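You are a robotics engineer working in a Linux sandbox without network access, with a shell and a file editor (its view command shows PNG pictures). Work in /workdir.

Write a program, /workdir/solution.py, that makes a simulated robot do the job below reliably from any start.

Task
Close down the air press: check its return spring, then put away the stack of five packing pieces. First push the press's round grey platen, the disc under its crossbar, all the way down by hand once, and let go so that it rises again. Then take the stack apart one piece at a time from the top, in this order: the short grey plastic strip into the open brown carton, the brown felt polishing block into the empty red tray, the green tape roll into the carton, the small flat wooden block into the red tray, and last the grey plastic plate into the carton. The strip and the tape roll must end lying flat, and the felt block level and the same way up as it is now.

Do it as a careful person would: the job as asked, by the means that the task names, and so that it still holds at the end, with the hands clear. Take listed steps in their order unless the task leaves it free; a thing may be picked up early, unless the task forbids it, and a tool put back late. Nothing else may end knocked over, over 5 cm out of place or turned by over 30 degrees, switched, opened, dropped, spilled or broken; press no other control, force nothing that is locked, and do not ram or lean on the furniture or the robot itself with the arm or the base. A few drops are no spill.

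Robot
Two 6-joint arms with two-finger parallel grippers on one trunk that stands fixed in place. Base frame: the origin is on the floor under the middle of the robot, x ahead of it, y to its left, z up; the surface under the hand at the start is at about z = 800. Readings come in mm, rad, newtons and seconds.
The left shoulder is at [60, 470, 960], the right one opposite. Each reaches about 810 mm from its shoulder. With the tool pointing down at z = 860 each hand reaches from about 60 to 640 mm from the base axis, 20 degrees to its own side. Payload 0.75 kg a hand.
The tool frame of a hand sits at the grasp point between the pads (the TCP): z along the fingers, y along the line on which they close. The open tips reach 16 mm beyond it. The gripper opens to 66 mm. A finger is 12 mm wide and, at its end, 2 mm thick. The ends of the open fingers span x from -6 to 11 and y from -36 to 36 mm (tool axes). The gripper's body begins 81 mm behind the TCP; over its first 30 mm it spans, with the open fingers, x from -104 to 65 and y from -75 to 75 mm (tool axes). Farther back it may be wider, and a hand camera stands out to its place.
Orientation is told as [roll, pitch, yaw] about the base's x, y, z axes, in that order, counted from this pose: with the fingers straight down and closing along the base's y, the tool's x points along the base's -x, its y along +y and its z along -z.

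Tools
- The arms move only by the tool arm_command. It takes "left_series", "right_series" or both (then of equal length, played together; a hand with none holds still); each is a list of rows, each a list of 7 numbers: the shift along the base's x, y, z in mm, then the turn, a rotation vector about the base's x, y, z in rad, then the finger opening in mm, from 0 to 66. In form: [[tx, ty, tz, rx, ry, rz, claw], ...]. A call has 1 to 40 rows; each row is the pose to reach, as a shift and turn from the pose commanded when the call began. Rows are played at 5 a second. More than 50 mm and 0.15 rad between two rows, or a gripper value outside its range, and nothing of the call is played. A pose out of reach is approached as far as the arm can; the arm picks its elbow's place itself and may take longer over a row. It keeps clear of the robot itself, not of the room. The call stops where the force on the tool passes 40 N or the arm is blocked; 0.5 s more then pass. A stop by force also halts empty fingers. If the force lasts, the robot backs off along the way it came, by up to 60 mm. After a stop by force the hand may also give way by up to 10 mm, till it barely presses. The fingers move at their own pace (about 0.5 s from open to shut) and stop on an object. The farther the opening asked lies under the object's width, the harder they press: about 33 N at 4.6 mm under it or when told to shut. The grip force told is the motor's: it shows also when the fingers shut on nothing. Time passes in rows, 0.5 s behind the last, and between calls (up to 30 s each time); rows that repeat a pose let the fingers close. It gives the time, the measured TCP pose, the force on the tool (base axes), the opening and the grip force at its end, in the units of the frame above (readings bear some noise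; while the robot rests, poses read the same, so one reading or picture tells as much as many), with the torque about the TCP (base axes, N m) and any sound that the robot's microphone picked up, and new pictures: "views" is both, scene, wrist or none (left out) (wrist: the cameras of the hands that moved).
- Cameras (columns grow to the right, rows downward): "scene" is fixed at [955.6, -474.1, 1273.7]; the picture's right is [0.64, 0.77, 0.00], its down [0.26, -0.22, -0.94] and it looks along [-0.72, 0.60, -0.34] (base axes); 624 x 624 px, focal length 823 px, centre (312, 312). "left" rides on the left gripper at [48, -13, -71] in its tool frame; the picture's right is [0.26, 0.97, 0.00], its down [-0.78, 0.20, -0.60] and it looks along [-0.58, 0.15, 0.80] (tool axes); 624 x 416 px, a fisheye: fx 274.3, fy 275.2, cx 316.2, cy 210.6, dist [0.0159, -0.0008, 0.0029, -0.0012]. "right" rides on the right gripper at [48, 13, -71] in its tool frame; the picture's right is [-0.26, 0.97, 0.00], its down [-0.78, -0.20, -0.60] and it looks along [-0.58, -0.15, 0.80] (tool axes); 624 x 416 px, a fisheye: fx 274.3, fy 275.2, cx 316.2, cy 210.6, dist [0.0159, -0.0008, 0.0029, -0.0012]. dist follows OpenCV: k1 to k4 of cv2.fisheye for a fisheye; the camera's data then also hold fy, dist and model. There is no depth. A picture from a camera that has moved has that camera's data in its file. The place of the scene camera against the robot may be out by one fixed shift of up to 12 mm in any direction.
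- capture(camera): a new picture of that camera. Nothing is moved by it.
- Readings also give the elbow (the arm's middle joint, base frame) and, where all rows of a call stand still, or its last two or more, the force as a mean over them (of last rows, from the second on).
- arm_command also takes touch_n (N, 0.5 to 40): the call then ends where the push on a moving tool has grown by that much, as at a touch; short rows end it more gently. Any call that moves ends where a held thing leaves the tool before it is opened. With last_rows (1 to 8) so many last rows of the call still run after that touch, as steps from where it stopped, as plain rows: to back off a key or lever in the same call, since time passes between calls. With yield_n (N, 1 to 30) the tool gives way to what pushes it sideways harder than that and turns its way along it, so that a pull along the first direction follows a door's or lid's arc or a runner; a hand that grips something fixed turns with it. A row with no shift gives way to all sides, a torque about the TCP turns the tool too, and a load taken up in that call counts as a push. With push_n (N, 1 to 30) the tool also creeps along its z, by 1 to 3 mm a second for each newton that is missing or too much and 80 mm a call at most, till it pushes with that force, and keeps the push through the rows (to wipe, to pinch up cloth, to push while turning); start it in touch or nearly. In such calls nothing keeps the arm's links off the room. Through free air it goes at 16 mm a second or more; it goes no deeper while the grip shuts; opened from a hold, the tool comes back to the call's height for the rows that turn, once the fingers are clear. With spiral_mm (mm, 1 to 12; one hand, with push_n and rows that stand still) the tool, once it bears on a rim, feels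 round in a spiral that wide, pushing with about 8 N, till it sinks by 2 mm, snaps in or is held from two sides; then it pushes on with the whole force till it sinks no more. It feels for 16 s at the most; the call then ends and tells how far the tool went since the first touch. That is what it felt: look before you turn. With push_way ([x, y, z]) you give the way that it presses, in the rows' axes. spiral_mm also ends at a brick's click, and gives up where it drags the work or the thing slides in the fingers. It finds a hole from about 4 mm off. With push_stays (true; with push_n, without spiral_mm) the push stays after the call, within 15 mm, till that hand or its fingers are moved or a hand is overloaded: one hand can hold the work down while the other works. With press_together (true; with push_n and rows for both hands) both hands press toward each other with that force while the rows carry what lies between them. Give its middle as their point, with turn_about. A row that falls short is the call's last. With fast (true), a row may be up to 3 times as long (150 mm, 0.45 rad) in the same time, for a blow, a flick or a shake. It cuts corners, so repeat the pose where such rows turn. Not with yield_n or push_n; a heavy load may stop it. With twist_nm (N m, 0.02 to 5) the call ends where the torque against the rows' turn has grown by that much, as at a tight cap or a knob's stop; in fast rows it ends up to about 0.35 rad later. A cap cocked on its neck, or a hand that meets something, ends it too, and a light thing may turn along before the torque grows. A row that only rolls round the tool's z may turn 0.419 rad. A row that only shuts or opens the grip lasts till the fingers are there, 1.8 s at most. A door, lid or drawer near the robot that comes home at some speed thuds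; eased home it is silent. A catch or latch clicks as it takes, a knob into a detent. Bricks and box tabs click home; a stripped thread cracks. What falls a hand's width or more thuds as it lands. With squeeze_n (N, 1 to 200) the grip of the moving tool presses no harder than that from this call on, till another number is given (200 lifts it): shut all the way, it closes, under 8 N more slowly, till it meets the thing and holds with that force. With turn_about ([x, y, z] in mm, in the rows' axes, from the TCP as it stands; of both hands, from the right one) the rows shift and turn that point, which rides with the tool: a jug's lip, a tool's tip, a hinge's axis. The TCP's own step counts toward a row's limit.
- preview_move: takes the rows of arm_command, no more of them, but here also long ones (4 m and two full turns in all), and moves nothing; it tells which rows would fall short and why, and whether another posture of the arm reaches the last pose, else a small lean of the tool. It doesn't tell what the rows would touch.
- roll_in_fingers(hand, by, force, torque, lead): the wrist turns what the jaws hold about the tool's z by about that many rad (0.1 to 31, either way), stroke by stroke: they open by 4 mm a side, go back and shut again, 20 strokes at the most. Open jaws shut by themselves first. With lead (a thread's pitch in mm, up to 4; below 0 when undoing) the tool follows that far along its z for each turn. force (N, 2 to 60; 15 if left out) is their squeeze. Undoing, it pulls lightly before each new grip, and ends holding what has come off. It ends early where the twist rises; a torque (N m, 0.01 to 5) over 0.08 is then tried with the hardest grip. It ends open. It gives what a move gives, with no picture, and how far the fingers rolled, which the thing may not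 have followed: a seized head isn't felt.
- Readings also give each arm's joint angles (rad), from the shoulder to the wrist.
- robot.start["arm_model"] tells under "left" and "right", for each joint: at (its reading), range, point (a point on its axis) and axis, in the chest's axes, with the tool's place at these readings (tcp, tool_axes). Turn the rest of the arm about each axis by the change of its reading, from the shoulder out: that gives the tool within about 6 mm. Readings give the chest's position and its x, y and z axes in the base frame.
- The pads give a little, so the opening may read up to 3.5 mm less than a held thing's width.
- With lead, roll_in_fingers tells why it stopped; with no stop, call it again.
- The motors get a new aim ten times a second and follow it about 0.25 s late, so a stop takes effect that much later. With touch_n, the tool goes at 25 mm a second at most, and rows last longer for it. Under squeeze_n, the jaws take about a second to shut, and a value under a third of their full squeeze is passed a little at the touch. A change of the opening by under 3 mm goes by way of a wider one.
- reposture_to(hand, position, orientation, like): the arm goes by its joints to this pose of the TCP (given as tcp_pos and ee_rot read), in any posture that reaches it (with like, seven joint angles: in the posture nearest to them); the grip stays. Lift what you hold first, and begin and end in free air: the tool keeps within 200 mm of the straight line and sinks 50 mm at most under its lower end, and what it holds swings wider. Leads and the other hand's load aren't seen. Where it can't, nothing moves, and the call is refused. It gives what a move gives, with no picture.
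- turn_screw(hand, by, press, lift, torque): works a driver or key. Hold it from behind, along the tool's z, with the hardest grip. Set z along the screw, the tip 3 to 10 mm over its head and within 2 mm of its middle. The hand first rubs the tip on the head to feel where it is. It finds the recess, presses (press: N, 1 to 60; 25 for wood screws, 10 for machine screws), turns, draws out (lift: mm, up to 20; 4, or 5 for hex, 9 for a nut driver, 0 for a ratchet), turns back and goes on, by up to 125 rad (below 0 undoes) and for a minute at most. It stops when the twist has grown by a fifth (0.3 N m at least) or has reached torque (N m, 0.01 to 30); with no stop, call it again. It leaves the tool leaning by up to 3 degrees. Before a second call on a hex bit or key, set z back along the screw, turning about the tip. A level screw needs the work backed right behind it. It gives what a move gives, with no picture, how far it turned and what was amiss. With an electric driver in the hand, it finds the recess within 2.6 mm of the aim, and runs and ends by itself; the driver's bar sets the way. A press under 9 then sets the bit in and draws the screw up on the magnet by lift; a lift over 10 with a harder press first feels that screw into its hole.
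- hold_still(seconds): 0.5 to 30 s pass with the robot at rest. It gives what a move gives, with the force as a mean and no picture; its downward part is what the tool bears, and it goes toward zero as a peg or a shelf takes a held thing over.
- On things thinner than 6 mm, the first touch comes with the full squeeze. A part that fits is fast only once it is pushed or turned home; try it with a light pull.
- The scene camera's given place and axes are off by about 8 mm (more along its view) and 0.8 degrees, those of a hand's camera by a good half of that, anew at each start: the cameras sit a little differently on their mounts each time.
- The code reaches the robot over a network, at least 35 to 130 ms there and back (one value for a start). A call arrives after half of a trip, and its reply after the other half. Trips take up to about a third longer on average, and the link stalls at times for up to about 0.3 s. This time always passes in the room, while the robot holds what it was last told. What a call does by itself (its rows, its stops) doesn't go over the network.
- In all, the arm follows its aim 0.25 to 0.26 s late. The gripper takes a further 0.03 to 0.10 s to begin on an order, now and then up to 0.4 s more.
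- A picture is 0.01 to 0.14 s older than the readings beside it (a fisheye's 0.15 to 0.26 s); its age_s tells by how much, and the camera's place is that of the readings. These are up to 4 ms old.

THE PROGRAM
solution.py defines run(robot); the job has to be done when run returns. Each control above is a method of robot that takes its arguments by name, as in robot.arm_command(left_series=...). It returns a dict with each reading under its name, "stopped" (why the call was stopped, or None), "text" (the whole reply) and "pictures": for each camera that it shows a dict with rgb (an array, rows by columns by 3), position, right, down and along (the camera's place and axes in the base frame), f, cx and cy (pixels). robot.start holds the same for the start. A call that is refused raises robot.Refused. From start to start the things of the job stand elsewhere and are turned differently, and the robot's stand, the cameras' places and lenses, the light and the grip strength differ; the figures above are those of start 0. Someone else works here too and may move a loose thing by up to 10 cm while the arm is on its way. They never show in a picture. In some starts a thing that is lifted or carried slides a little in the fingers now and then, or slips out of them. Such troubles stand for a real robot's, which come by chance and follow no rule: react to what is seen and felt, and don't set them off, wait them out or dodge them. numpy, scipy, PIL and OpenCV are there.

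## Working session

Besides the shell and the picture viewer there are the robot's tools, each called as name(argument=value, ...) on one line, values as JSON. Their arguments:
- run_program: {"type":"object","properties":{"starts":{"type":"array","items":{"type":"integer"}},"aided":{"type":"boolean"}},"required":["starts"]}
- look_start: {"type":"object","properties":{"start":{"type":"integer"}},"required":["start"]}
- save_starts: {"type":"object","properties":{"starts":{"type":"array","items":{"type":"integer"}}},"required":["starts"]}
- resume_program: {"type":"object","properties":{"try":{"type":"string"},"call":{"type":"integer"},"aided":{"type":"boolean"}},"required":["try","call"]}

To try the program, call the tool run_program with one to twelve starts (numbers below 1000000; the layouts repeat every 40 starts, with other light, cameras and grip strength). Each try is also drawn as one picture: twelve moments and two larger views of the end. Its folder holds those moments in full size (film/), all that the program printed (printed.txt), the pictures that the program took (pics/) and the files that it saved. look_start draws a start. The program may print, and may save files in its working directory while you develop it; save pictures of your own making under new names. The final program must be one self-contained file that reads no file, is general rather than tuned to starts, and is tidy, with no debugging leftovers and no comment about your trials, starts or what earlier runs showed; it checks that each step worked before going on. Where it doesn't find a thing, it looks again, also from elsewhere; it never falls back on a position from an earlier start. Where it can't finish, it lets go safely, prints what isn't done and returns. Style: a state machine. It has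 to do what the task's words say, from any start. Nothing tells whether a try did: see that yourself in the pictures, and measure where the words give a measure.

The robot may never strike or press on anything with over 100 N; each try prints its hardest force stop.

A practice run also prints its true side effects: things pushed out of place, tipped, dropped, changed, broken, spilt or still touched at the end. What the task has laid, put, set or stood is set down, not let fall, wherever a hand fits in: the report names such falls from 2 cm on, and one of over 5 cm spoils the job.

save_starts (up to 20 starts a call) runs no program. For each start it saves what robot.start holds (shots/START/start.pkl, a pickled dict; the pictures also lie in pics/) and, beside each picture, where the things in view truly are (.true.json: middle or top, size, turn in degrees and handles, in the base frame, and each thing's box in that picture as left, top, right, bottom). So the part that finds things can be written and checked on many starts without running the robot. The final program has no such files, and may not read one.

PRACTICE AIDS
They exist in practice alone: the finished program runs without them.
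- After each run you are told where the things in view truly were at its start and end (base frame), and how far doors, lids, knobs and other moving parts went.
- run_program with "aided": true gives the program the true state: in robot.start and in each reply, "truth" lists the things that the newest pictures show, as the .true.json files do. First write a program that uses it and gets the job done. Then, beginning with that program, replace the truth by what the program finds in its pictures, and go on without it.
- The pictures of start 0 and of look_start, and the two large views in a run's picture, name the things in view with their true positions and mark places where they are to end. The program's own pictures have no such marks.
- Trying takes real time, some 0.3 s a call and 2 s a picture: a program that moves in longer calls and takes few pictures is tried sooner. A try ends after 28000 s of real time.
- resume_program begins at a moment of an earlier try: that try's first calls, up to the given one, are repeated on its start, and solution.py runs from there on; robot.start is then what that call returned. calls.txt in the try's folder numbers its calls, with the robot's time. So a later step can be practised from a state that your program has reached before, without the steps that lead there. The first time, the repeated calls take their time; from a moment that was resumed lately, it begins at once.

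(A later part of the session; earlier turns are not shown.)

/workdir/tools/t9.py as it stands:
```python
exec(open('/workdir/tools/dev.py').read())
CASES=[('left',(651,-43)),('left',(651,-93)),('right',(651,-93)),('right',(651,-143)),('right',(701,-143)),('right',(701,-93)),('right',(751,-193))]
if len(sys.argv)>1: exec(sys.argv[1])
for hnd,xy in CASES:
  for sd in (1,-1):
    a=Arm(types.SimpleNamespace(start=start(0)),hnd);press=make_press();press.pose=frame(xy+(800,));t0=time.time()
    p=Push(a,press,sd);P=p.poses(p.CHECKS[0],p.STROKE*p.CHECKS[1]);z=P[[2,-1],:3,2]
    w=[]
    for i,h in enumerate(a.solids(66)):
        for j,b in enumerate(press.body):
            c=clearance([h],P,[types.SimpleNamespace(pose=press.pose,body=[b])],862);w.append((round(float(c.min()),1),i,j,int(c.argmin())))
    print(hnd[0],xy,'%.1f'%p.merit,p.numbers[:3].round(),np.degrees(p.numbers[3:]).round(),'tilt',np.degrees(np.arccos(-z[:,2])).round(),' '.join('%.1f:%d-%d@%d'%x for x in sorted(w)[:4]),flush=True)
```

```bash
cd /workdir && cat src/e_job.py
```

```text
# ------------------------------------------------------------------ the job

class Job:
    """The state machine. Each state is a method that checks its own work and gives the next one."""

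    SURVEY = [(290, 100, 1050, 0.0, 0.0), (270, 250, 1020, 0.7, 0.1), (330, 150, 1000, 1.5, 0.0),
              (280, -30, 1020, -0.8, 0.1), (340, 60, 1010, -0.2, 0.45)]     # x, y outward, z, yaw, tilt
    HOVER = 45.0        # height over a grasp from which it is checked
    PATIENCE = 6        # setbacks allowed in one step

    def __init__(self, robot):
        self.robot = robot
        self.arms = [Arm(robot, "right"), Arm(robot, "left")]
        self.press = make_press()
        tray = make_container("red tray", 150, 130, 32, "red")
        carton = make_container("carton", 118, 118, 45, "brown")
        self.steps = [(make_block("strip", 86, 18, 16, "grey"), carton), (make_felt_block(), tray),
                      (make_tape_roll(), carton), (make_block("wooden block", 43, 50, 8, "brown"), tray),
                      (make_block("plate", 87, 51, 15, "grey", may_lean=True), carton)]
        self.containers = [tray, carton]
        self.pieces = [piece for piece, _ in self.steps]
        self.world = World(self.arms, self.containers + self.pieces + [self.press])
        self.arm = self.push = self.transfer = None
        self.pushed, self.setbacks, self.complaints = False, 0, []

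    def run(self):
        state = self.survey
        while state:
            try:
                state = state()
            except (Setback, self.robot.Refused) as trouble:
                print(f"Setback in '{state.__name__}': {trouble}")
                self.setbacks += 1
                state = self.recover if self.setbacks < self.PATIENCE + 3 else None
        undone = ["the platen is not pushed all the way down"] * (not self.pushed) + self.complaints
        undone += [f"the {piece.name} is not laid in the {container.name}" for piece, container in self.steps]
        print("Not done: " + "; ".join(undone) + "." if undone else "The job is done.")

    # ---- moves and looks that the states share

    def held(self):
        return next((thing for thing in self.world.known() if thing.holder), None)

    def travel(self, pose, claw=None, arm=None):
        arm, held = arm or self.arm, self.held()
        solids = arm.solids(max(arm.opening, claw or 0))
        if held and held.holder is arm:
            solids = solids + [Solid(place(held.pose, held.body[0].corners), step=100)]
        arm.follow(plan_route(arm, pose, solids, self.world.standing()), claw)

    def is_near(self, pose):
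        return norm(twist_between(self.arm.tool(), pose) / FREE) < 12

    def park(self, arm):
        pose = frame((250, 450 * arm.side, 1100), DOWN)
        if norm((arm.tool() - pose)[:3, 3]) > 40:
            self.travel(pose, arm=arm)

    def use(self, arm):
        self.arm = arm
        for other in self.arms:
            if other is not arm:
                self.park(other)

    def look(self, *wanted):
        """Take in a picture, which must show the wanted things. Tells whether one has moved."""
        view, held = self.arm.photograph(), self.held()
        if held:
            if not self.transfer.is_gripped():
                raise Setback(f"the {held.name} is not in the hand")
            self.world.doubt(held, SLIP)
        moved = [self.world.has_moved(view, thing) for thing in wanted if thing is not self.press]
        verdicts = self.world.observe(view)
        for thing in wanted:
            if thing is not held and not verdicts.get(thing):
                self.world.forget(thing, *self.world.contents(thing))
                raise Setback(f"the {thing.name} is not seen where it should be")
        return any(moved)

    # ---- finding things

    def survey(self):
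        """Look over the bench with each hand in turn, till all is found and both are calibrated."""
        world, views = self.world, []
        for arm in self.arms:
            if arm.calibrated and not self.missing():
                continue
            self.use(arm)
            own, elsewhere = [], min(self.setbacks, 1) * RANDOM.uniform(-1, 1, 3) * (40, 60, 0)
            for x, y, z, yaw, tilt in self.SURVEY:
                rotation = pointing(-arm.side * yaw, tilt, -0.3 * arm.side)
                self.travel(frame(elsewhere + (x, arm.side * y, z), rotation), WIDE_OPEN)
                own.append(arm.photograph())
            if not arm.calibrated:
                world.align_camera(own)
                if not world.known():
                    world.find_container(own, self.containers[self.setbacks % 2])
            arm.calibrated |= world.calibrate(own, self.containers)
            if arm.calibrated:
                views += own
                self.find_missing(views)
        if self.missing() or not all(arm.calibrated for arm in self.arms):
            raise Setback("not found: " + ", ".join(thing.name for thing in self.missing() or self.containers))
        return self.next_step

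    def missing(self):
        needed = {thing for step in self.steps for thing in step} | {self.press}
        return [thing for thing in self.world.things if thing.pose is None and thing in needed]

    def find_missing(self, views):
        world, stacked = self.world, [piece for piece, _ in self.steps]
        for container in self.containers:
            if container.pose is None:
                world.find_container(views, container)
        if self.press.pose is None:
            world.find_press(views, self.press)
        if not all(arm.calibrated for arm in self.arms):
            return
        if any(piece.pose is None for piece in stacked):
            world.forget(*stacked)
            any(world.find_stack(views, stacked[top:]) for top in range(len(stacked) - 1))
        for piece in self.pieces[::-1]:
            if piece.pose is None:
                tops = [other.top() for other in self.pieces if other.pose is not None]
                world.find_piece(views, piece, [BENCH, BENCH + 3] * 2 + tops)

    def next_step(self):
        if not self.pushed:
            return self.approach_platen
        if self.steps and self.is_laid(*self.steps[0]):
            self.steps.pop(0)
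            self.setbacks = 0
        return self.choose_grasp if self.steps else self.finish

    @staticmethod
    def is_laid(piece, container):
        """Whether a piece lies well in a container. If it really leans, its middle is raised too."""
        raised = piece.pose[2, 3] - piece.size[2] / 2 - container.bottom() - WALL
        level = piece.pose[2, 2] > np.cos(0.4 if raised < 4 or piece.may_lean else 0.13)
        return level and container.holds(piece) and piece.top() < container.top() + 9

    # ---- the press

    def approach_platen(self):
        push = self.push = max((Push(arm, self.press, side) for arm in self.arms for side in (-1, 1)),
                               key=lambda push: push.merit)
        self.use(push.arm)
        self.travel(push.stand_off(90), WIDE_OPEN)
        self.look(self.press)
        push.update()
        self.arm.move(push.stand_off(8), 10)
        self.look(self.press)
        push.update()
        self.arm.move(push.poses([-9], push.STROKE)[0], 8, within=2.5)
        return self.push_platen

    def push_platen(self):
        """Stroke on till the platen has made its travel, or stroke after stroke takes it no farther."""
        push, deepest, leeway = self.push, 0, 0
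        for _ in range(30):
            try:
                push.stroke()
            except Blocked:     # the spring has pushed the hand back a little
                push.boost, leeway = max(push.boost - 0.3, -1.5), leeway + 0.1
            else:
                if not push.is_bearing():
                    raise Setback("the finger is not on the platen")
                deepest, leeway = max(deepest, push.depth()), leeway + 0.5 * (push.depth() > PLATEN_STROKE - 5)
            if deepest > PLATEN_STROKE - min(leeway, 3.5):
                self.pushed, self.setbacks = True, 0
                return self.release_platen
        raise Setback("the platen does not go all the way down")

    def release_platen(self):
        self.push.withdraw()
        if self.world.platen_is_down(self.arm.photograph(), self.press):
            self.complaints.append("the platen has not risen again")
        self.arm.move(self.push.stand_off(90), 12)
        self.push = None
        return self.next_step

    # ---- the stack

    def choose_grasp(self):
        (piece, container), *later = self.steps
        follower = next((other for other, target in later if target is container), None)
        self.transfer = max((Transfer(self.world, arm, width, piece, container, follower)
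                             for arm in self.arms for width in {grip[2] for grip in piece.grips}),
                            key=lambda transfer: transfer.merit - 0.1 * transfer.width)
        if self.transfer.merit < -15:
            raise Setback(f"no way is found to bring the {piece.name} into the {container.name}")
        self.use(self.transfer.arm)
        return self.reach

    def reach(self):
        transfer, piece = self.transfer, self.transfer.piece
        self.travel(shifted(transfer.grasp_pose(), self.HOVER * Z), transfer.opening)
        self.world.doubt(piece, 3 * FLAT)
        if self.look(piece):
            return self.choose_grasp
        self.arm.move(shifted(transfer.grasp_pose(), (min(piece.size[2], 24) + 6) * Z), 10, within=2.5)
        self.world.doubt(piece, FLAT)
        if self.look(piece):
            return self.choose_grasp
        return self.grasp

    def grasp(self):
        arm, piece = self.arm, self.transfer.piece
        arm.move(self.transfer.grasp_pose(), 6, within=1.5)
        arm.grip(self.transfer.width - 8, rows=5)
        if not self.transfer.is_gripped():
            raise Setback(f"the fingers did not close on the {piece.name}")
        self.transfer.origin = piece.pose
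        self.world.put(piece, inv(arm.tool()) @ piece.pose, FREE, holder=arm)
        return self.lift

    def lift(self):
        self.arm.move(shifted(self.arm.tool(), 22 * Z), 6)
        self.look(self.transfer.piece)
        self.transfer.update()
        return self.carry

    def carry(self):
        transfer = self.transfer
        for _ in range(5):
            if transfer.merit < -12:
                break
            self.travel(transfer.hover_pose())
            self.look(transfer.piece, transfer.container)
            transfer.update()
            if self.is_near(transfer.hover_pose()):
                return self.set_down
        raise Setback(f"no room is found in the {transfer.container.name}")

    def set_down(self):
        arm, transfer = self.arm, self.transfer
        arm.move(transfer.hover_pose(), 8, within=2.5)
        arm.move(transfer.entry_pose(), 6)
        arm.move(transfer.rim_pose(), 6, within=2.5)
        arm.move(shifted(transfer.release_pose(), 7 * Z), 6)
        self.world.doubt(transfer.container, FLAT)
        self.look(transfer.piece)
        transfer.update()
        if not self.is_near(shifted(transfer.release_pose(), 7 * Z)):
            self.setbacks += 1
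            arm.move(shifted(arm.tool(), 50 * Z), 8)
            return self.carry if self.setbacks < self.PATIENCE else self.recover
        arm.move(shifted(transfer.release_pose(), Z), 4)
        self.let_go()
        return self.inspect

    def let_go(self):
        arm, piece = self.arm, self.held()
        self.world.put(piece, arm.tool() @ piece.pose, 2 * FREE)
        arm.grip(self.transfer.width + Transfer.RELEASE_GAP, rows=4)
        arm.move(shifted(arm.tool(), 65 * Z), 9)

    def inspect(self):
        piece, container = self.steps[0]
        self.world.doubt(container, 2 * FLAT)
        if self.look(container, piece) or not self.is_laid(piece, container):
            self.world.forget(piece, container, *self.world.contents(container))
            raise Setback(f"the {piece.name} does not seem to lie well in the {container.name}")
        return self.next_step

    # ---- setbacks and the end

    def recover(self):
        """Free the hand, laying back what it holds, and then look over the bench again."""
        arm, held = self.arm, self.held()
        if self.push:
            push, self.push = self.push, None
            if self.press.pose is not None and push.depth() > 0 and push.is_bearing():
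                push.withdraw()
            arm.move(shifted(arm.tool(), 25 * Z) @ frame(-70 * Z), 8)
        elif held and self.transfer.is_gripped():
            back = self.transfer.origin @ inv(held.pose)
            self.travel(shifted(back, 22 * Z))
            arm.move(back, 5, within=2.5)
            self.let_go()
        else:
            if held:
                self.world.forget(held)
            arm.grip(arm.opening + Transfer.RELEASE_GAP)
            arm.move(shifted(arm.tool(), max(BENCH + 140 - arm.tool()[2, 3], 5) * Z), 10)
        return self.survey if self.setbacks < self.PATIENCE else self.finish

    def finish(self):
        for arm in sorted(self.arms, key=lambda arm: arm is not self.arm):
            self.park(arm)


def run(robot):
    Job(robot).run()
```

```bash
cd /workdir && cat src/b_arm.py
```

```text
# ------------------------------------------------------------------ arms

class Setback(Exception):
    """A step did not work out."""


class Blocked(Setback):
    """A move was stopped before its end."""


class Arm:
    """One arm: its kinematics, its learnt errors and moves that make up for joint friction."""

    JOINTS = [0, 1, 3, 4, 5, 6]     # the readings that belong to real joints
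    SAG = np.array([0, 14, 8, 0, 0, 0]) * 1e-3          # mean lag of a joint behind its aim
    STICTION = np.array([2, 17, 9, 3, 3, 1]) * 1e-3     # added lag against the way it moves
    STIFFNESS = np.array([100, 180, 215, 45, 60, 18]) * 1e3     # N mm per rad
    OFFSET, PLAY, BASE, HAND, MOUNT = (slice(i, i + 6) for i in range(0, 30, 6))
    ERROR_SIGMA = np.array([0.02, 0.02, 0.02, 0.04, 0.04, 0.04,
                            0.0012, 0.0015, 0.0015, 0.003, 0.003, 0.003,
                            6, 6, 6, 0.007, 0.007, 0.007,
                            1, 1, 1, 0.008, 0.008, 0.008,
                            4, 4, 4, 0.009, 0.009, 0.009])

    def __init__(self, robot, name):
        self.robot, self.name = robot, name
        model = robot.start["arm_model"][name]
        points = np.array(model["point"])[self.JOINTS]
        self.limits = np.array(model["range"])[self.JOINTS]
        self.shoulder = points[1] + robot.start["chest position"]
        self.side = np.sign(self.shoulder[1])
        self.signs = np.where([1, 0, 0, 1, 0, 1], np.sign(model["axis"][0][2]), 1)
        self.upper, self.fore = norm(points[2] - points[1]), norm(points[4] - points[2])
        self.hand = norm(model["tcp"] - points[4])
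        self.crook = np.arccos(unit(points[4] - points[2]) @ unit(points[2] - points[1]))
        self.crook = model["at"][3] - self.crook    # elbow reading at which the arm is straight
        self.errors, self.slots = np.zeros(30), None
        self.read(robot.start)
        self.stiction, self.load, self.leanings = self.STICTION, 0, 0
        self.aim, self.claw = self.joints - self.lag(self.joints, 0), WIDE_OPEN
        self.calibrated = False
        picture = robot.start["pictures"][name]
        axes = Rotation.from_matrix(np.c_[picture["right"], picture["down"], picture["along"]])
        self.mount = inv(self.forward(self.joints)) @ frame(picture["position"], axes.as_matrix())
        self.lens = Lens(picture)
        self.last_look = self.joints

    def read(self, reply):
        self.joints = np.array(reply[self.name + "_joint angles"])[self.JOINTS]
        self.opening = reply[self.name + "_grip_width"]
        self.force = np.array(reply[self.name + "_ft_force"])

    def solids(self, opening):
        return hand_solids(self.side, round(opening))

    def forward(self, joints):
        """Tool pose of an ideal arm at these joint angles."""
        waist, shoulder, elbow, swivel, pitch, roll = np.moveaxis(joints * self.signs, -1, 0)
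        upper = about(Z, waist) @ about(Y, shoulder + self.crook)
        fore = about(Z, waist) @ about(Y, shoulder + elbow)
        tool = fore @ about(Z, swivel) @ about(Y, pitch) @ about(Z, roll)
        return frame(self.shoulder + (self.upper * upper + self.fore * fore + self.hand * tool) @ Z, tool)

    def reach(self, joints):
        """From the shoulder to the wrist."""
        return place(self.forward(joints), -self.hand * Z) - self.shoulder

    def base(self, errors):
        return nudged(frame(self.shoulder), errors[..., self.BASE]) @ frame(-self.shoulder)

    def tool(self, joints=None, errors=None):
        """Where the tool truly is at these readings, as far as the arm's errors are known."""
        joints = self.joints if joints is None else joints
        errors = self.errors if errors is None else errors
        ideal = self.forward(joints + errors[..., self.OFFSET] + errors[..., self.PLAY])
        return self.base(errors) @ ideal @ nudged(frame(), errors[..., self.HAND])

    def solve(self, pose, reserve=6):
        """Readings that bring the tool to a pose, or a reserve short of full reach; and the reach to spare."""
        ideal = inv(self.base(self.errors)) @ pose @ inv(nudged(frame(), self.errors[self.HAND]))
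        x, y, z = np.moveaxis(place(ideal, -self.hand * Z) - self.shoulder, -1, 0)
        spare = self.upper + self.fore - 1 - np.sqrt(x * x + y * y + z * z)
        stretch = self.upper + self.fore - 1 - np.clip(spare, reserve, 500)
        bend = np.arccos((stretch ** 2 - self.upper ** 2 - self.fore ** 2) / (2 * self.upper * self.fore))
        lean = np.arctan2(np.hypot(x, y), z) - np.arctan2(np.sin(bend), self.upper / self.fore + np.cos(bend))
        waist = np.arctan2(y, x)
        wrist = (about(Z, waist) @ about(Y, lean + bend)).swapaxes(-1, -2) @ ideal[..., :3, :3]
        joints = np.stack([waist, lean - self.crook, bend + self.crook,
                           np.arctan2(wrist[..., 1, 2], wrist[..., 0, 2]),
                           np.arccos(np.clip(wrist[..., 2, 2], -1, 1)),
                           np.arctan2(wrist[..., 2, 1], -wrist[..., 2, 0])], -1)
        joints = joints * self.signs - self.errors[self.OFFSET] - self.errors[self.PLAY]
        room = np.minimum(joints - self.limits[:, 0], self.limits[:, 1] - joints).min(-1)
        room = np.minimum(room, joints[..., 4] - 0.2)
        return joints, np.minimum(spare, 300 * (room - 0.04))

    def play(self, aims, claw=None, rest=1, **options):
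        """Send joint aims as rows of arm_command."""
        claw = self.claw if claw is None else float(np.clip(claw, 0, WIDE_OPEN))
        steps = [self.aim]
        for aim in aims:
            gap = twist_between(self.forward(steps[-1]), self.forward(aim))
            count = int(max(norm(gap[:3]) / 45, norm(gap[3:]) / 0.14)) + 1
            steps += list(np.linspace(steps[-1], aim, count + 1)[1:])
        claws = list(np.linspace(self.claw, claw, len(steps))[1:]) + [claw] * rest
        steps = steps[1:] + steps[-1:] * rest
        for first in range(0, len(steps), 40):
            part = slice(first, first + 40)
            rows = np.c_[twist_between(self.forward(self.aim), self.forward(np.array(steps[part]))), claws[part]]
            reply = self.robot.arm_command(**{self.name + "_series": rows.tolist()}, **options)
            self.read(reply)
            self.aim, self.claw = steps[part][-1], claws[part][-1]
            if reply["stopped"]:
                self.aim, self.load, self.leanings = self.joints, 0, 5
                raise Blocked(reply["stopped"])
            if "out of reach" in reply["text"]:
                self.aim = self.joints
                raise Blocked("the hand falls short of its aim")
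        return reply

    def lag(self, joints, way):
        """How far the joints rest off their aims after moving a given way (-1 to 1 for each)."""
        load = np.ones(6)
        load[1] = norm(self.reach(joints)[:2]) / 500
        return load * self.SAG - way * (0.4 + 0.6 * load) * self.stiction

    def follow(self, path, claw=None, retries=2):
        """Move along a path of readings, each aim led by the lag; the miss teaches the friction."""
        start, middle = self.joints, self.lag(self.joints, 0)
        way = way_before = np.clip((start - self.aim - middle) / (self.lag(start, 1) - middle), -1, 1)
        self.aim, self.leanings = start - self.lag(start, way), 0
        aims, anchor = [], start
        for joints in path:
            moving = abs(joints - anchor) > 0.0015
            way, anchor = np.where(moving, np.sign(joints - anchor), way), np.where(moving, joints, anchor)
            if not aims:
                aims.append(0.3 * self.aim + 0.7 * (start - self.lag(start, way)))
            aims.append(joints - self.lag(joints, way))
        try:
            self.play(aims, claw)
        except Blocked as stop:     # near full reach, friction alone can trip the force stop
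            if not retries or self.joints[2] - self.crook > 0.9:
                raise
            return self.follow(path[np.argmin(norm(path - self.joints, axis=1)):], claw, retries - 1)
        miss = self.joints - path[-1]
        overshoot = np.clip(miss * (way - way_before) / 2, -self.STICTION, self.STICTION)
        self.stiction = np.clip(self.stiction - 0.15 * overshoot, 0.3 * self.STICTION, 2 * self.STICTION)
        self.aim = self.aim + 0.6 * (abs(self.joints - start) > 0.003) * miss

    def strain(self, joints, point, force):
        """How far a force on a point of the tool holds the joints off their aims."""
        work = place(self.forward(joints + 1e-5 * np.eye(7, 6, -1)), point) @ force
        return (work[1:] - work[0]) / 1e-5 / self.STIFFNESS

    def lean(self, path, point, loads, sinks):
        """Move along a path of readings while a point of the tool bears the given upward forces."""
        def aim(joints, way, load, drag):
            return (joints - self.lag(joints, way * (1, 0, 0, 1, 1, 1)) - self.strain(joints, point, load * Z)
                    - self.strain(joints, -self.hand * Z, drag))

        self.leanings += 1      # the force read tells the aim: well along the arm, and on average in height
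        felt = aim(self.joints, np.zeros(6), self.load, self.force - self.load * Z)
        stray, along = self.reach(felt) - self.reach(self.aim), unit(self.reach(self.aim))
        stray = along * (along @ stray) + Z * stray[2] / min(self.leanings, 5)
        self.aim = self.solve(shifted(self.tool(self.aim), stray), reserve=0)[0]
        ways = (np.diff([self.joints, *path], axis=0) / 0.002).clip(-1, 1)
        drag = (4 if sinks else -8) * Z     # the friction of shoulder and elbow, as a force on the wrist
        self.play([aim(*row, drag) for row in zip(path, ways, loads)])
        self.load = loads[-1]

    def path_to(self, pose, step, joints=None):
        """Readings that take the tool along a straight line while the wrist joints turn evenly."""
        joints = self.joints if joints is None else joints
        start, end = self.tool(joints), self.solve(pose)[0]
        count = int(max(norm(pose[:3, 3] - start[:3, 3]), 250 * abs(end - joints).max()) / step) + 1
        share = np.linspace(0, 1, count + 1)[1:, None]
        share = (share + 0.5 - 0.5 * np.cos(np.pi * share)) / 2
        turning = self.tool(joints + share * (end - joints))
        path = self.solve(frame(start[:3, 3] + share * (pose - start)[:3, 3], turning[:, :3, :3]))[0]
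        path = np.unwrap(np.vstack([joints, path]), axis=0)[1:]
        return np.clip(path, self.limits[:, 0] + 0.03, self.limits[:, 1] - 0.03)

    def move(self, pose, step=25.0, within=None):
        """Go to a pose at about `step` mm a row; with `within`, correct till it is that near."""
        self.follow(self.path_to(pose, step))
        for _ in range(5 if within else 0):
            if norm(place(self.tool(), TIP) - place(pose, TIP)) < within:
                break
            self.follow(self.path_to(pose, step))

    def grip(self, opening, rows=1):
        try:
            self.play([self.aim] * rows, opening, rest=2)
        except Blocked:     # the hand bears on something: ease it first
            self.move(shifted(self.tool(), 2 * Z))
            self.play([self.aim] * rows, opening, rest=2)

    def photograph(self):
        reply = self.play([self.aim], views="wrist")
        return View(self, reply["pictures"][self.name]["rgb"])
```

```bash
cd /workdir && cat tmp/exp16.py; cat tools/mkres3.py; cat src/z_debug.py; cat tools/t24.py; cat tools/s.sh
```

```text
def run(robot):
    job=mkjob(robot);a=job.arm=job.arms[0];p=Push(a,job.press,-1);say('R',p.merit,p.numbers*[1,1,1,57,57,57,100])
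    def do(f,*x,**k):
        try: f(*x,**k);return True
        except Setback as e: return False
    def short(ok):
        u=unit(a.reach(a.joints));t=unit(np.cross(Z,u));o=p.spot()@about(Z,BAR_ANGLE)
        g=['%.0f'%clearance(a.solids(66)[2:],a.tool()[None],[type('T',(),dict(pose=job.press.pose,body=[job.press.body[j]]))],862)[0] for j in (0,5)]
        return 'd%.1f@%.0f F%.0f,%.0f g%s'%(p.depth(),o[1],u@a.force,np.cross(u,t)@a.force,','.join(g))+'T'*('thud' in LOG[-1]['text']) if ok else 'X%s/%d'%((LOG[-1]['stopped'] or '')[15:17].strip(),len(LOG[-1]['args']['right_series']))
    base=np.array([-1,3,28,-.47,.35,.35,.35])
    for rep in range(2):
      for name,n in (('plan',p.numbers.copy()),('base',base),('sw.36',base+[0,0,0,.11,0,0,0]),('sw.36r10',base+[0,2,0,.11,-.15,.1,0]),('sw.25',base+[0,0,0,.22,0,0,0])):
        out=[];p.numbers=n;p.boost=0
        for i in range(4):
            if do(a.move,p.poses([-9],40)[0],8,within=2.5): break
        good=0
        for k in range(7):
            ok=do(p.stroke);out.append(short(ok));good+=ok and p.depth()>60
            if good==2 or p.depth()>77 or norm(p.spot()[:2])>38: break
        n0=len(LOG);ok=do(p.withdraw)
        say('R',name,' | '.join(out),'W',len(LOG)-n0,ok)
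        if not ok: return
# mkres3.py RUN CALL exp.py : state from the last snapshot at or before CALL
import sys,pickle,subprocess,numpy as np
run,call,f=sys.argv[1:4]
S=pickle.load(open(f'/workdir/runs/{run}/snap.pkl','rb'));n=S[max(k for k in S if k[0]<=int(call) and k[1]=='post')]
L=lambda x:[L(y) for y in x] if isinstance(x,list) else x.tolist() if hasattr(x,'tolist') else x
open('/workdir/tmp/_e.py','w').write(f'''ST={ {k:L(v) for k,v in n.items()}!r}
def mkjob(robot):
    now=robot.start;robot.start=S0;job=Job(robot);robot.start=now;w=job.world;w.cov=np.array(ST['cov'])
    for a,e,c,l in zip(w.arms,ST['errors'],ST['cast'],ST['last']):
        a.errors=np.array(e);a.lens.cast=np.float32(c);a.last_look=np.array(l);a.read(now);a.calibrated=True;a.aim=a.joints-a.lag(a.joints,0);a.claw=min(a.opening,66)
    for t,p,h in zip(w.things,ST['poses'],ST['holders']): t.pose=None if p is None else np.array(p);t.holder=next((a for a in w.arms if a.name==h),None)
    job.steps=job.steps[5-ST['steps']:];return job
'''+open(f).read())
subprocess.run(['python','/workdir/tools/mkres.py',run,'/workdir/tmp/_e.py'])


# ---- development only
import pickle, time, traceback, builtins
np.set_printoptions(precision=1, suppress=True, linewidth=200)
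CLOCK = [0, time.time()]; LOG = []; JOB = []; SNAP = {}
class Spy:
    def __init__(s, robot):
        s.r = robot; s.start = robot.start; s.Refused = robot.Refused; LOG.append(dict(robot.start, call='start'))
    def __getattr__(s, name):
        def f(**k):
            t0 = time.time(); r = getattr(s.r, name)(**k); CLOCK[0] += time.time() - t0; LOG.append(dict(r, call=name, args=k))
            if r['stopped'] or 'reach' in r['text']: say('STOP', (r['stopped'] or 'reach')[:130].replace('the force on the tool passed its limit','F').split('(the read')[0], len(k.get('left_series', k.get('right_series', ()))))
            for l in r['text'].split('\n'):
                if 'sound' in l or 'heard' in l: say('SOUND', l[:100])
            if r.get('pictures') and JOB: snap('pre')
            return r
        return f
NOTES = open('notes.txt', 'w')
def say(*a): builtins.print(len(LOG) - 1, *a, file=NOTES, flush=True)
def print(*a): say('PRINT', *a); builtins.print(len(LOG) - 1, str(*a)[:110])
def snap(key):
    w = JOB[0].world
    SNAP[len(LOG) - 1, key] = dict(cov=w.cov.copy(), errors=[a.errors.copy() for a in w.arms], cast=[a.lens.cast for a in w.arms], last=[a.last_look for a in w.arms], poses=[t.pose for t in w.things], holders=[t.holder and t.holder.name for t in w.things], steps=len(JOB[0].steps))
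def wrap(cls, name, after):
    f = getattr(cls, name)
    @__import__("functools").wraps(f)
    def g(s, *a, **k):
        r = f(s, *a, **k); after(s, r, *a); return r
    setattr(cls, name, g)
def brief(P): return 'None' if P is None else '%s y%.0f t%.0f' % (P[:3, 3], np.degrees(np.arctan2(P[1, 0], P[0, 0])), np.degrees(np.arccos(min(P[2, 2], 1))))
DEG = np.array([1, 1, 1, 57.3, 57.3, 57.3])
wrap(Job, '__init__', lambda s, r, *a: JOB.append(s))
wrap(Job, 'survey', lambda s, r: say('survey', '; '.join(t.name[:5] + brief(t.pose) for t in s.world.things[:3] + s.world.things[-1:]), 't%.0f' % LOG[-1]['time']))
wrap(World, 'shows', lambda s, r, v, t, p: say('locate', t.name, len(v), r, brief(p), s.tally(v, t, p[None])[:, 0].round()))
wrap(World, 'platen_is_down', lambda s, r, v, p: say('PLATEN down', r))
wrap(World, 'has_moved', lambda s, r, v, t: r and say('MOVED', t.name, brief(t.pose)))
def _obs(s, r, v, things=None):
    snap('post')
    if things is None: say(' look', ' '.join('%s%s%.0f/%.0f' % ((t.name[:2], ':' if r[t] else '!') + tuple(np.ravel(v.evidence(t, (s.to_camera(v, t.holder) @ t.pose)[None])))) for t in r), *[twist_between(GRIP[0], t.pose) * DEG for t in s.things if t.holder])
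wrap(World, 'observe', _obs)
wrap(Job, 'approach_platen', lambda s, r: say('push', s.arm.name, '%.1f' % s.push.merit, s.push.numbers * [1, 1, 1, 57, 57, 57, 100]))
def _bear(p, r, *x):
    a = p.arm; u = unit(a.reach(a.joints)); o = place(inv(p.press.pose) @ a.tool(), p.fingertip(p.numbers[0])) @ about(Z, BAR_ANGLE)
    say(' d%.1f at %.0f,%.0f F%.0f,%.0f' % (p.depth(), *o[:2], u @ a.force, unit(Z - u[2] * u) @ a.force))
wrap(Push, 'bear', _bear)
wrap(Job, 'choose_grasp', lambda s, r: say('PLAN', s.transfer.piece.name, s.arm.name, 'w%d m%.1f' % (s.transfer.width, s.transfer.merit), brief(s.transfer.grasp_pose() @ frame(rotation=DOWN))))
GRIP = [None]
def _grasp(s, r):
    t = s.transfer; GRIP[0] = t.piece.pose; say(' grasp w%.1f' % s.arm.opening, 'miss', place(s.arm.tool(), TIP) - place(t.origin @ t.grasps[t.chosen(t.numbers)], TIP))
wrap(Job, 'grasp', _grasp)
wrap(Job, 'inspect', lambda s, r: say(' laid', brief(s.transfer.piece.pose), 'cont', brief(s.transfer.container.pose), 'off', twist_between(s.transfer.spots(s.transfer.numbers), s.transfer.piece.pose) * DEG, 'gaps', np.ravel(s.transfer.gaps(s.transfer.numbers[None])), 't%.0f' % LOG[-1]['time']))
real_run = run
def run(robot):
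    try: real_run(Spy(robot))
    except Exception: say(traceback.format_exc()); builtins.print(traceback.format_exc())
    finally: say('wall robot %.0f all %.0f cpu %.0f' % (CLOCK[0], time.time() - CLOCK[1], time.process_time())); pickle.dump(LOG, open('log.pkl', 'wb')); pickle.dump(SNAP, open('snap.pkl', 'wb'))
exec(open('/workdir/tools/rep.py').read().split("if __name__")[0])
run,h,side,i0,i1=sys.argv[1],sys.argv[2],*map(int,sys.argv[3:6])
R=Run(run);job,w,v=R.at(max(i for i in R.pics if i<=max(i0,28)),'post');a=v.arm
L=pickle.load(open(f'runs/{sys.argv[6]}/log.pkl','rb')) if len(sys.argv)>6 else R.L
for i in range(i0,i1+1):
    r=L[i];a.read(r);T=a.tool();p=place(inv(job.press.pose)@T,TIP+side*Y*a.opening/2)@about(Z,BAR_ANGLE)
    P=a.forward(a.joints);wr=place(P,-a.hand*Z);tip=place(P,TIP+5*X+side*Y*a.opening/2)
    tw=1e3*np.array(r[h+'_ft_torque'])+np.cross(P[:3,3]-wr,a.force);tz=(tw+np.cross(wr-a.shoulder,a.force))[2]
    A=np.array([np.r_[np.cross(tip-wr,e),np.cross(tip-a.shoulder,e)[2]*.3] for e in np.eye(3)]).T
    f=np.linalg.lstsq(A,np.r_[tw,tz*.3],rcond=None)[0]
    g=sorted((round(float(clearance([hh],T[None],[types.SimpleNamespace(pose=job.press.pose,body=[b])],862).min()),1),k,j) for k,hh in enumerate(a.solids(66)) for j,b in enumerate(job.press.body))[:3]
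    print(i,'d%.1f'%(151.5-p[2]),p[:2],'tipF',f.round(),'axial %.0f'%(tw@unit(tip-wr)),'X'*bool(r['stopped']),g,place(inv(T)@job.press.pose,np.array([-111,16,130.])).round())
#!/bin/sh
# short digest of runs
for d in /workdir/runs/$1*; do echo "== ${d##*/}"; python - $d <<'P'
import sys,re
o=[]
for l in open(sys.argv[1]+'/notes.txt'):
    n,_,t=l.strip().partition(' ');t=t.strip()
    if re.match(r'd-?\d',t):
        d=float(t.split()[0][1:]);o.append('%.0f'%d if d<60 else t.replace(' at ','@').replace(' ',''))
    elif t.startswith('STOP'): o.append('X'+n if 'F at' in t else 'STOP%s(%s)'%(n,t[5:50]))
    elif t.startswith('SOUND'): o.append(t.split()[-1]+n)
    elif t.startswith('push'): o.append(' '.join(t.split()[1:3]))
    elif t.startswith('PLATEN'): o.append('DOWN' if 'True' in t else 'UP')
    elif t.startswith('MOVED'): o.append('MOVED%s:%s'%(n,t[6:10]))
    elif t.startswith('PLAN'): o.append('|'+t[5:7]+('L' if ' left ' in t else 'R')+re.search(r' m(-?\d+)',t).group(1))
    elif 'Setback' in t: o.append('SETBACK'+n)
    elif t.startswith('wall'): o.append(t)
print(' '.join(o))
P
done
```

```bash
cd /workdir && cat src/a_geometry.py; ls runs | tail -20
```

```text
"""Close down the air press: push its platen down once, then put away the stack.

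Lengths are in mm and angles in rad; a pose is a 4 x 4 matrix. One Kalman filter, fed with the
outlines that the hand cameras see, learns where the things are and how far each hand is off its
readings. The state machine at the end of the file (Job) acts on that estimate.
"""
import itertools
from contextlib import suppress
from functools import cache, partial, reduce

import cv2
import numpy as np
from numpy.linalg import inv, norm
from scipy.spatial import ConvexHull
from scipy.spatial.transform import Rotation

BENCH = 800.0       # height of the work surface
WIDE_OPEN = 66.0    # largest finger opening
TIP = np.array([4.3, 0.0, 16.3])    # middle of the fingertips, tool frame
WALL = 2.5          # thickness of the containers' walls and floors
BAR_ANGLE = 0.681   # direction of the press's crossbar
PLATEN_RADIUS, PLATEN_TOP, PLATEN_STROKE = 32.5, 148.0, 70.0
HOSES = {"blue": [(-110, -20, 124), (-108, -100, 124), (-112, -125, 50)],       # in the press's frame
         "red": [(-14, 40, 278), (-20, 100, 262), (-21, 135, 230), (-21, 143, 60)]}
X, Y, Z = np.eye(3)
RANDOM = np.random.default_rng(0)


# ------------------------------------------------------------------ rigid motions

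def frame(position=(0, 0, 0), rotation=np.eye(3)):
    """Pose, or array of poses, from positions and rotation matrices."""
    position = np.asarray(position, float)
    pose = np.zeros(np.broadcast_shapes(position.shape[:-1], rotation.shape[:-2]) + (4, 4))
    pose[..., :3, :3], pose[..., :3, 3], pose[..., 3, 3] = rotation, position, 1
    return pose


def turn(vector):
    """Rotation matrices of rotation vectors."""
    vector = np.array(vector, float)
    return Rotation.from_rotvec(vector.reshape(-1, 3)).as_matrix().reshape(vector.shape + (3,))


def about(axis, angle):
    return turn(np.multiply.outer(angle, axis))


def place(pose, points):
    """Points of a pose's own frame in the outer frame."""
    if np.ndim(points) == 1:
        return pose[..., :3, :3] @ points + pose[..., :3, 3]
    return points @ pose[..., :3, :3].swapaxes(-1, -2) + pose[..., None, :3, 3]


def shifted(pose, shift):
    return frame(pose[..., :3, 3] + shift, pose[..., :3, :3])


def nudged(pose, twist):
    """The pose shifted by twist[:3] and turned about its own origin by twist[3:]."""
    return frame(pose[..., :3, 3] + twist[..., :3], turn(twist[..., 3:]) @ pose[..., :3, :3])


def twist_between(start, end):
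    change = end[..., :3, :3] @ start[..., :3, :3].swapaxes(-1, -2)
    vector = Rotation.from_matrix(change.reshape(-1, 3, 3)).as_rotvec().reshape(change.shape[:-1])
    return np.concatenate([end[..., :3, 3] - start[..., :3, 3], vector], -1)


def heading(pose):
    return np.arctan2(pose[1, 0], pose[0, 0])


def unit(vector):
    return vector / (norm(vector, axis=-1, keepdims=True) + 1e-12)


def ramp(value, zero_at, one_at):
    return np.clip((value - zero_at) / (one_at - zero_at), 0, 1)


def grid(*axes):
    """Every combination of the given values, as one array per axis."""
    return [values.ravel() for values in np.meshgrid(*axes, indexing="ij")]


def circle(count):
    return np.arange(count) * 2 * np.pi / count


def evolve(guesses, score, mutate, scales, keep, brood):
    """Random search that breeds from the best guesses at shrinking scales; gives the winner."""
    for scale in scales:
        best = guesses[np.argsort(-score(guesses, scale))[:keep]]
        guesses = np.concatenate([best, mutate(np.repeat(best, brood, 0), scale)])
    return guesses[np.argmax(score(guesses, scales[-1]))]


# ------------------------------------------------------------------ shapes

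class Solid:
    """A convex body: its face planes and points spread along its edges."""

    def __init__(self, corners, colour=None, step=4.0, creased=False, skip=lambda point: False):
        self.corners, self.colour = np.array(corners, float), colour
        hull = ConvexHull(self.corners)
        self.planes = np.unique(hull.equations.round(6), axis=0)
        samples = []
        for face, neighbours in enumerate(hull.neighbors):
            for corner, other in enumerate(neighbours):
                first, second = hull.equations[[face, other], :3]
                if other < face or first @ second > 0.9999:
                    continue
                start, end = self.corners[np.delete(hull.simplices[face], corner)]
                count = max(1, round(norm(end - start) / step))
                span = unit(np.cross(first, second)) * norm(end - start) / count
                samples += [(start + (end - start) * (i + 0.5) / count, span, first, second)
                            for i in range(count)]
        samples = [sample for sample in samples if not skip(sample[0])]
        self.points, self.spans, self.first, self.second = np.array(samples).swapaxes(0, 1)
        self.creases = creased & ((self.first * self.second).sum(1) < 0.5)

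    def distance(self, points):
        """A lower bound of the distance of points from the body, negative inside."""
        return reduce(np.maximum, (points @ plane[:3] + plane[3] for plane in self.planes))

    def entry(self, eye, rays):
        """After how many times its length each ray from the eye enters the body (inf: never)."""
        slope = rays @ self.planes[:, :3].T
        crossing = -(eye @ self.planes[:, :3].T + self.planes[:, 3]) / np.where(slope == 0, 1e-12, slope)
        enter = np.where(slope < 0, crossing, 0).max(-1)
        return np.where(enter < np.where(slope >= 0, crossing, np.inf).min(-1), enter, np.inf)


def cuboid(xs, ys, zs):
    return np.array(list(itertools.product(xs, ys, zs)), float)


def slab(length, width, *heights):
    return cuboid((-length / 2, length / 2), (-width / 2, width / 2), heights)


def drum(diameter, *heights, sides=36):
    angle, height = grid(circle(sides), heights)
    return np.c_[diameter / 2 * np.cos(angle), diameter / 2 * np.sin(angle), height]


def hose(radius, *course):
    """Corners of the straight pieces that stand for a hose."""
    knot = slab(2 * radius, 2 * radius, -radius, radius)
    return [np.vstack([knot + start, knot + end]) for start, end in itertools.pairwise(course)]


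def finger(side, opening, back):
    """Corners of a finger from its tip to the tool's z = back; it tapers evenly."""
    length = TIP[2] - back
    root = cuboid((-0.8 - 0.353 * length, 9.4 + 0.201 * length), (0.088 * length, 0.455 * length), [back])
    corners = np.vstack([cuboid((-0.8, 9.4), (0, 0.4), [TIP[2]]), root])
    return (corners + Y * opening / 2) * (1, side, 1)


@cache
def hand_solids(arm_side, opening):
    """The two fingers, their carriages, the rail, the motor, the two cameras, the wrist and the crank."""
    parts = [finger(side, opening, -56) for side in (-1, 1)]
    parts += [(cuboid((-20, 16), (4, 27), (-80, -56)) + Y * opening / 2) * (1, side, 1) for side in (-1, 1)]
    parts += [np.vstack([cuboid((-24, 16), (-75, 75), (-99, -81)), cuboid((-12, 5), (-72, 72), [-73]),
                         cuboid([19], (-45, 45), (-99, -73))]),
              cuboid((-36, 12), (-20, 20), (-165, -99)),
              slab(15, 17, -7.5, 7.5) @ about(Y, 0.63) + (53.5, -14.5 * arm_side, -78.5),
              cuboid((-22, 55), (-22, 22), (-12, 12)) @ about(Y, -0.44) + (-87, 0, -115),
              cuboid((-30, 30), (-30, 30), (-220, -140)),
              cuboid((0, 28), (-50, 50), (-99, -90))]
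    return [Solid(corners, step=100) for corners in parts]


class Thing:
    """Something to be found: the solids that show in pictures, and those that are in the way."""

    def __init__(self, name, looks, body=None, masks=(), plainness=0.55):
        self.name, self.looks, self.body = name, looks, looks if body is None else body
        self.masks = masks      # solids of its own that can hide its outline
        self.plainness = plainness      # share of its outline that a search must find
        self.colour = looks[0].colour
        self.corners = np.vstack([solid.corners for solid in looks])
        self.size = np.ptp(self.corners, axis=0)
        self.grips = [(side * axis, np.zeros(3), width) for axis, width in zip((X, Y, Z), self.size)
                      for side in (-1, 1) if width < WIDE_OPEN - 5]     # closing axis, middle, width
        self.rests = about(X, [0.0])    # the ways in which it can lie
        self.may_lean = False   # whether it may end up on top of others, not quite level
        self.pose = None        # in the base frame, or in the tool frame of the holder
        self.holder = None
        self.slots = None       # its place in the filter's state

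    def top(self):
        return place(self.pose, self.corners)[:, 2].max()

    def bottom(self):
        return place(self.pose, self.corners)[:, 2].min()

    def holds(self, other):
        """Whether the middle of another thing lies inside this one's box."""
        return (abs(place(inv(self.pose), other.pose[:3, 3])) < self.size / 2).all()


def make_block(name, length, width, height, colour, may_lean=False):
    block = Thing(name, [Solid(slab(length, width, -height / 2, height / 2), colour)])
    block.may_lean = may_lean
    return block


def make_felt_block():
    sole = Solid(slab(60, 40, -16, -10), "pale")
    back = Solid(np.vstack([slab(59, 39, -10, 12.5), slab(57, 37, 15), slab(52, 32, 16)]), "brown")
    block = Thing("felt block", [back, sole], [Solid(slab(60, 40, -16, 16), "brown")], [sole, back])
    block.rests = np.concatenate([about(X, circle(4)), about(Y, circle(4)[1::2])])
    return block


def make_tape_roll():
    roll = Thing("tape roll", [Solid(drum(62, -9.5, 9.5), "green")],
                 [Solid(drum(62.5, -9.5, 9.5, sides=18), "green")])
    roll.grips = [(side * axis, 25 * spoke, width) for spoke in drum(2, 0, sides=24)
                  for axis, width in ((spoke, 12), (Z, 19)) for side in (-1, 1)]
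    return roll


def make_stack(pieces):
    """The pieces, top one first, as one thing, and the height of each one's middle in it."""
    thickness = np.array([piece.size[2] for piece in pieces])
    heights = thickness.sum() / 2 - np.cumsum(thickness) + thickness / 2
    looks = [Solid(solid.corners + height * Z, solid.colour, 8)
             for piece, height in zip(pieces, heights) for solid in piece.looks]
    looks.sort(key=lambda solid: solid.colour in ("grey", "pale"))      # a telling colour first
    return Thing("stack", looks, masks=looks), heights


def make_container(name, length, width, height, colour):
    half = height / 2
    shell = np.vstack([slab(length - 1.8, width - 1.8, -half), slab(length - 0.5, width - 0.5, half)])
    walls = [slab(WALL, width, -half, half) + side * X * (length - WALL) / 2 for side in (-1, 1)]
    walls += [slab(length, WALL, -half, half) + side * Y * (width - WALL) / 2 for side in (-1, 1)]
    floor = Solid(slab(length, width, -half, WALL - half), colour, step=200)
    shell = Solid(shell, colour, 5, skip=lambda point: point[2] < 0 and abs(point[:2]).min() < 44)  # labels
    return Thing(name, [shell], [Solid(corners, colour, 6) for corners in walls] + [floor], plainness=0.75)


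def make_fingers(opening):
    return Thing("fingers", [Solid(finger(side, opening, -32), "dark", 2, skip=lambda point: point[2] < -31)
                             for side in (-1, 1)])


def make_platen():
    return Thing("platen", [Solid(drum(2 * PLATEN_RADIUS, PLATEN_TOP - 14, PLATEN_TOP), None, creased=True)])


def make_press():
    """The press, about the point of the bench under its ram; its x points away from the operator."""
    bar = Solid(slab(227, 19, 152, 170.5) @ about(Z, BAR_ANGLE).T, None, 6)
    cylinder = Solid(drum(23, 170, 280, sides=16), None, 6)
    pipe = Solid(drum(9.3, 5, 130, sides=12) + (-110.8, 16.4, 0), None, 8)
    parts = [slab(28, 28, 0, 152) + side * np.array([81, 65, 0]) for side in (-1, 1)]
    parts += [slab(14, 14, 170, 178) + (-81, -65, 0), drum(26, 170, 297, sides=6)]
    parts += [np.vstack([drum(11, 0, 132, sides=8), drum(7, 135.5, sides=8)]) + (-111, 16, 0)]
    parts += hose(5, (-111, 16, 124), *HOSES["blue"]) + hose(5, (0, 0, 278), *HOSES["red"])
    parts += [cuboid((-35, 90), (-160, 45), (0, 60)), cuboid((-165, -35), (-210, 31), (0, 55)),
              cuboid((-146, -15), (225, 450), (0, 48)), cuboid((-142, 60), (-300, -210), (0, 90)),
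              cuboid((-190, -130), (-310, -255), (0, 700))]
    return Thing("press", [bar, cylinder, pipe], [bar] + [Solid(corners, step=8) for corners in parts], [bar], 0.68)
035_start6
035_start7
035_start8
035_start9
036_start19
037_start2
038_start2
039_start0
040_start9
041_start14
041_start15
041_start28
041_start42
041_start43
041_start48
041_start52
041_start59
042_start15
043_start15
044_start43
```

```bash
cd /workdir && tools/s.sh 041; grep ' R ' runs/044*/notes.txt; python tools/t9.py
```

```text
== 041_start14
right 3.2 -0 32 33 d68.6@-12,25F-4,25 thud34 d68.5@-13,25F8,29 51 22 -46 UP |stR3 |feR8 |taR1 MOVED102:cart X105 MOVED107:cart SETBACK107 thud120 SETBACK130 |taR-4 MOVED152:tape MOVED155:cart MOVED157:cart MOVED166:tape MOVED166:cart X167 SETBACK167 |taR-5 SETBACK184 |taR-4 MOVED189:tape |taR-10 MOVED204:cart MOVED215:tape MOVED215:cart MOVED224:cart MOVED224:tape SETBACK224 |taL2 SETBACK235 wall robot 1193 all 1387 cpu 114
== 041_start15
right 3.4 -1 39 39 X32 35 X34 39 thud36 d68.2@-8,23F4,26 d68.7@-9,23F-17,29 46 13 -43 UP |stR4 |feR8 |taL5 |woR9 |plL5 MOVED154:cart MOVED158:cart wall robot 643 all 803 cpu 77
== 041_start28
right -5.6 -2 37 35 X32 thud32 43 d65.9@-11,27F-7,35 X35 X36 X37 39 X39 X40 46 d67.0@-13,28F17,32 X43 37 X45 X46 X47 STOP48(stopped in row 12 (right hand): the arm was b) X49 X50 X51 SETBACK51 |stR3 |feR8 |taL3 |woR8 |plR4 MOVED177:cart wall robot 713 all 869 cpu 77
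== 041_start42
right 2.7 -0 39 38 thud32 d71.1@-13,24F5,29 48 18 -44 UP |stR4 |feR8 MOVED69:red  |taR2 |woR9 |plR4 wall robot 569 all 726 cpu 74
== 041_start43
right -2.0 -0 41 41 X32 48 d68.3@-2,29F2,28 X35 thud35 42 -41 UP |stL2 |feR8 |taL2 SETBACK103 |taL4 MOVED122:cart STOP124(reach 6) SETBACK128 |taL9 SETBACK144 |taL6 SETBACK183 |taL6 |woR9 MOVED233:red  |plL7 MOVED250:cart MOVED254:cart MOVED254:plat SETBACK254 |plL7 MOVED259:plat |plL7 SETBACK261 |plL7 SETBACK297 |plL0 wall robot 1392 all 1608 cpu 132
== 041_start48
right 3.8 1 28 27 d62.9@-13,24F-3,26 X33 52 X35 44 thud37 d69.8@-11,24F8,28 48 15 -45 UP |stL3 |feR8 |taL3 MOVED117:cart |woR9 MOVED138:red  |plL5 wall robot 656 all 822 cpu 78
== 041_start52
right -3.6 -0 X30 28 X32 20 57 46 d66.8@-2,27F-18,27 thud37 d70.4@-3,34F-18,34 39 -48 UP |stL1 |feR8 |taL5 |woR9 |plR2 wall robot 638 all 798 cpu 75
== 041_start59
right -0.2 1 34 35 X32 28 57 X35 X36 X37 27 d62.6@-9,26F-14,26 X40 49 thud42 d71.3@-9,28F10,30 46 15 -41 UP |stR4 |feR8 |taR1 MOVED111:cart MOVED115:cart SETBACK115 |taL0 MOVED149:cart SETBACK153 |taL7 SETBACK174 |taL7 |woR9 |plR7 wall robot 935 all 1112 cpu 93
0 R -1.5632524554528933 [ -1.    1.1  27.9 -27.9  22.4  23.9  35.6]
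26 R plan d36.9@30 F-10,24 g7,8 | X3/7 | X3/12 | d54.3@31 F-19,27 g4,8 | X6/12 | X9/12 | X5/12 W 8 False
l (651, -43) 7.9 [ 1.  4. 23.] [  23. -144.  -29.   43.] tilt [93. 73.] 7.8:0-0@4 8.2:1-5@4 9.1:1-0@2 9.9:0-4@5
l (651, -43) 7.8 [-1.  5. 24.] [ 24.  41. -28.  45.] tilt [95. 77.] 7.0:0-5@9 7.3:1-4@6 7.5:1-0@8 8.4:0-6@4
l (651, -93) 2.6 [ 1.  2. 27.] [  23. -149.  -33.   24.] tilt [92. 73.] 6.9:1-5@3 7.9:1-6@3 11.2:0-12@4 11.3:0-0@4
l (651, -93) 3.5 [-1.  3. 26.] [ 27.  37. -36.  26.] tilt [95. 77.] 6.4:0-5@7 7.5:0-6@3 10.1:4-6@0 10.4:1-0@9
r (651, -93) 2.4 [ 1. 10. 25.] [ -33. -161.   13.   24.] tilt [61. 41.] 5.3:4-5@7 5.4:5-5@9 5.8:4-0@9 5.9:1-0@9
r (651, -93) 3.5 [-1. -9. 24.] [-33.  20.  11.  30.] tilt [61. 41.] 5.4:0-0@9 5.7:4-5@7 5.7:6-5@9 5.8:6-6@9
r (651, -143) 6.6 [ 1.  3. 23.] [ -34. -158.    6.   36.] tilt [59. 38.] 7.3:1-0@9 9.6:4-5@7 9.7:5-5@9 9.9:4-0@9
r (651, -143) 4.8 [ -1. -11.  22.] [-35.  25.  13.  41.] tilt [62. 40.] 6.5:7-10@4 6.5:9-5@9 7.8:0-0@9 8.6:6-6@4
r (701, -143) 1.4 [ 1.  8. 27.] [ -28. -161.   14.   22.] tilt [61. 42.] 3.9:4-5@8 4.6:4-0@9 5.3:1-0@9 6.5:5-5@9
r (701, -143) 2.9 [-1. -9. 24.] [-29.  17.  18.  27.] tilt [62. 41.] 5.3:0-0@9 5.5:4-5@9 5.7:6-6@9 6.0:4-0@9
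r (701, -93) -4.1 [  1. -14.  24.] [ -28. -140.   22.   20.] tilt [66. 45.] -2.5:3-6@6 -2.5:4-1@9 -2.5:4-5@8 -2.3:4-7@9
r (701, -93) -2.9 [-1.  4. 28.] [-27.  22.  25.  21.] tilt [69. 49.] -1.3:4-5@8 -1.2:4-0@9 -1.2:9-5@9 0.6:0-0@9
r (751, -193) -1.0 [ 1. -1. 28.] [-55. -37.  11.  21.] tilt [90. 71.] 0.3:6-6@9 0.4:4-5@9 0.7:9-5@9 1.0:3-5@9
r (751, -193) 1.0 [-1. -6. 26.] [-24.  15.  21.  21.] tilt [64. 45.] 3.7:4-5@9 3.7:9-5@9 4.2:0-0@9 4.6:4-0@9
```

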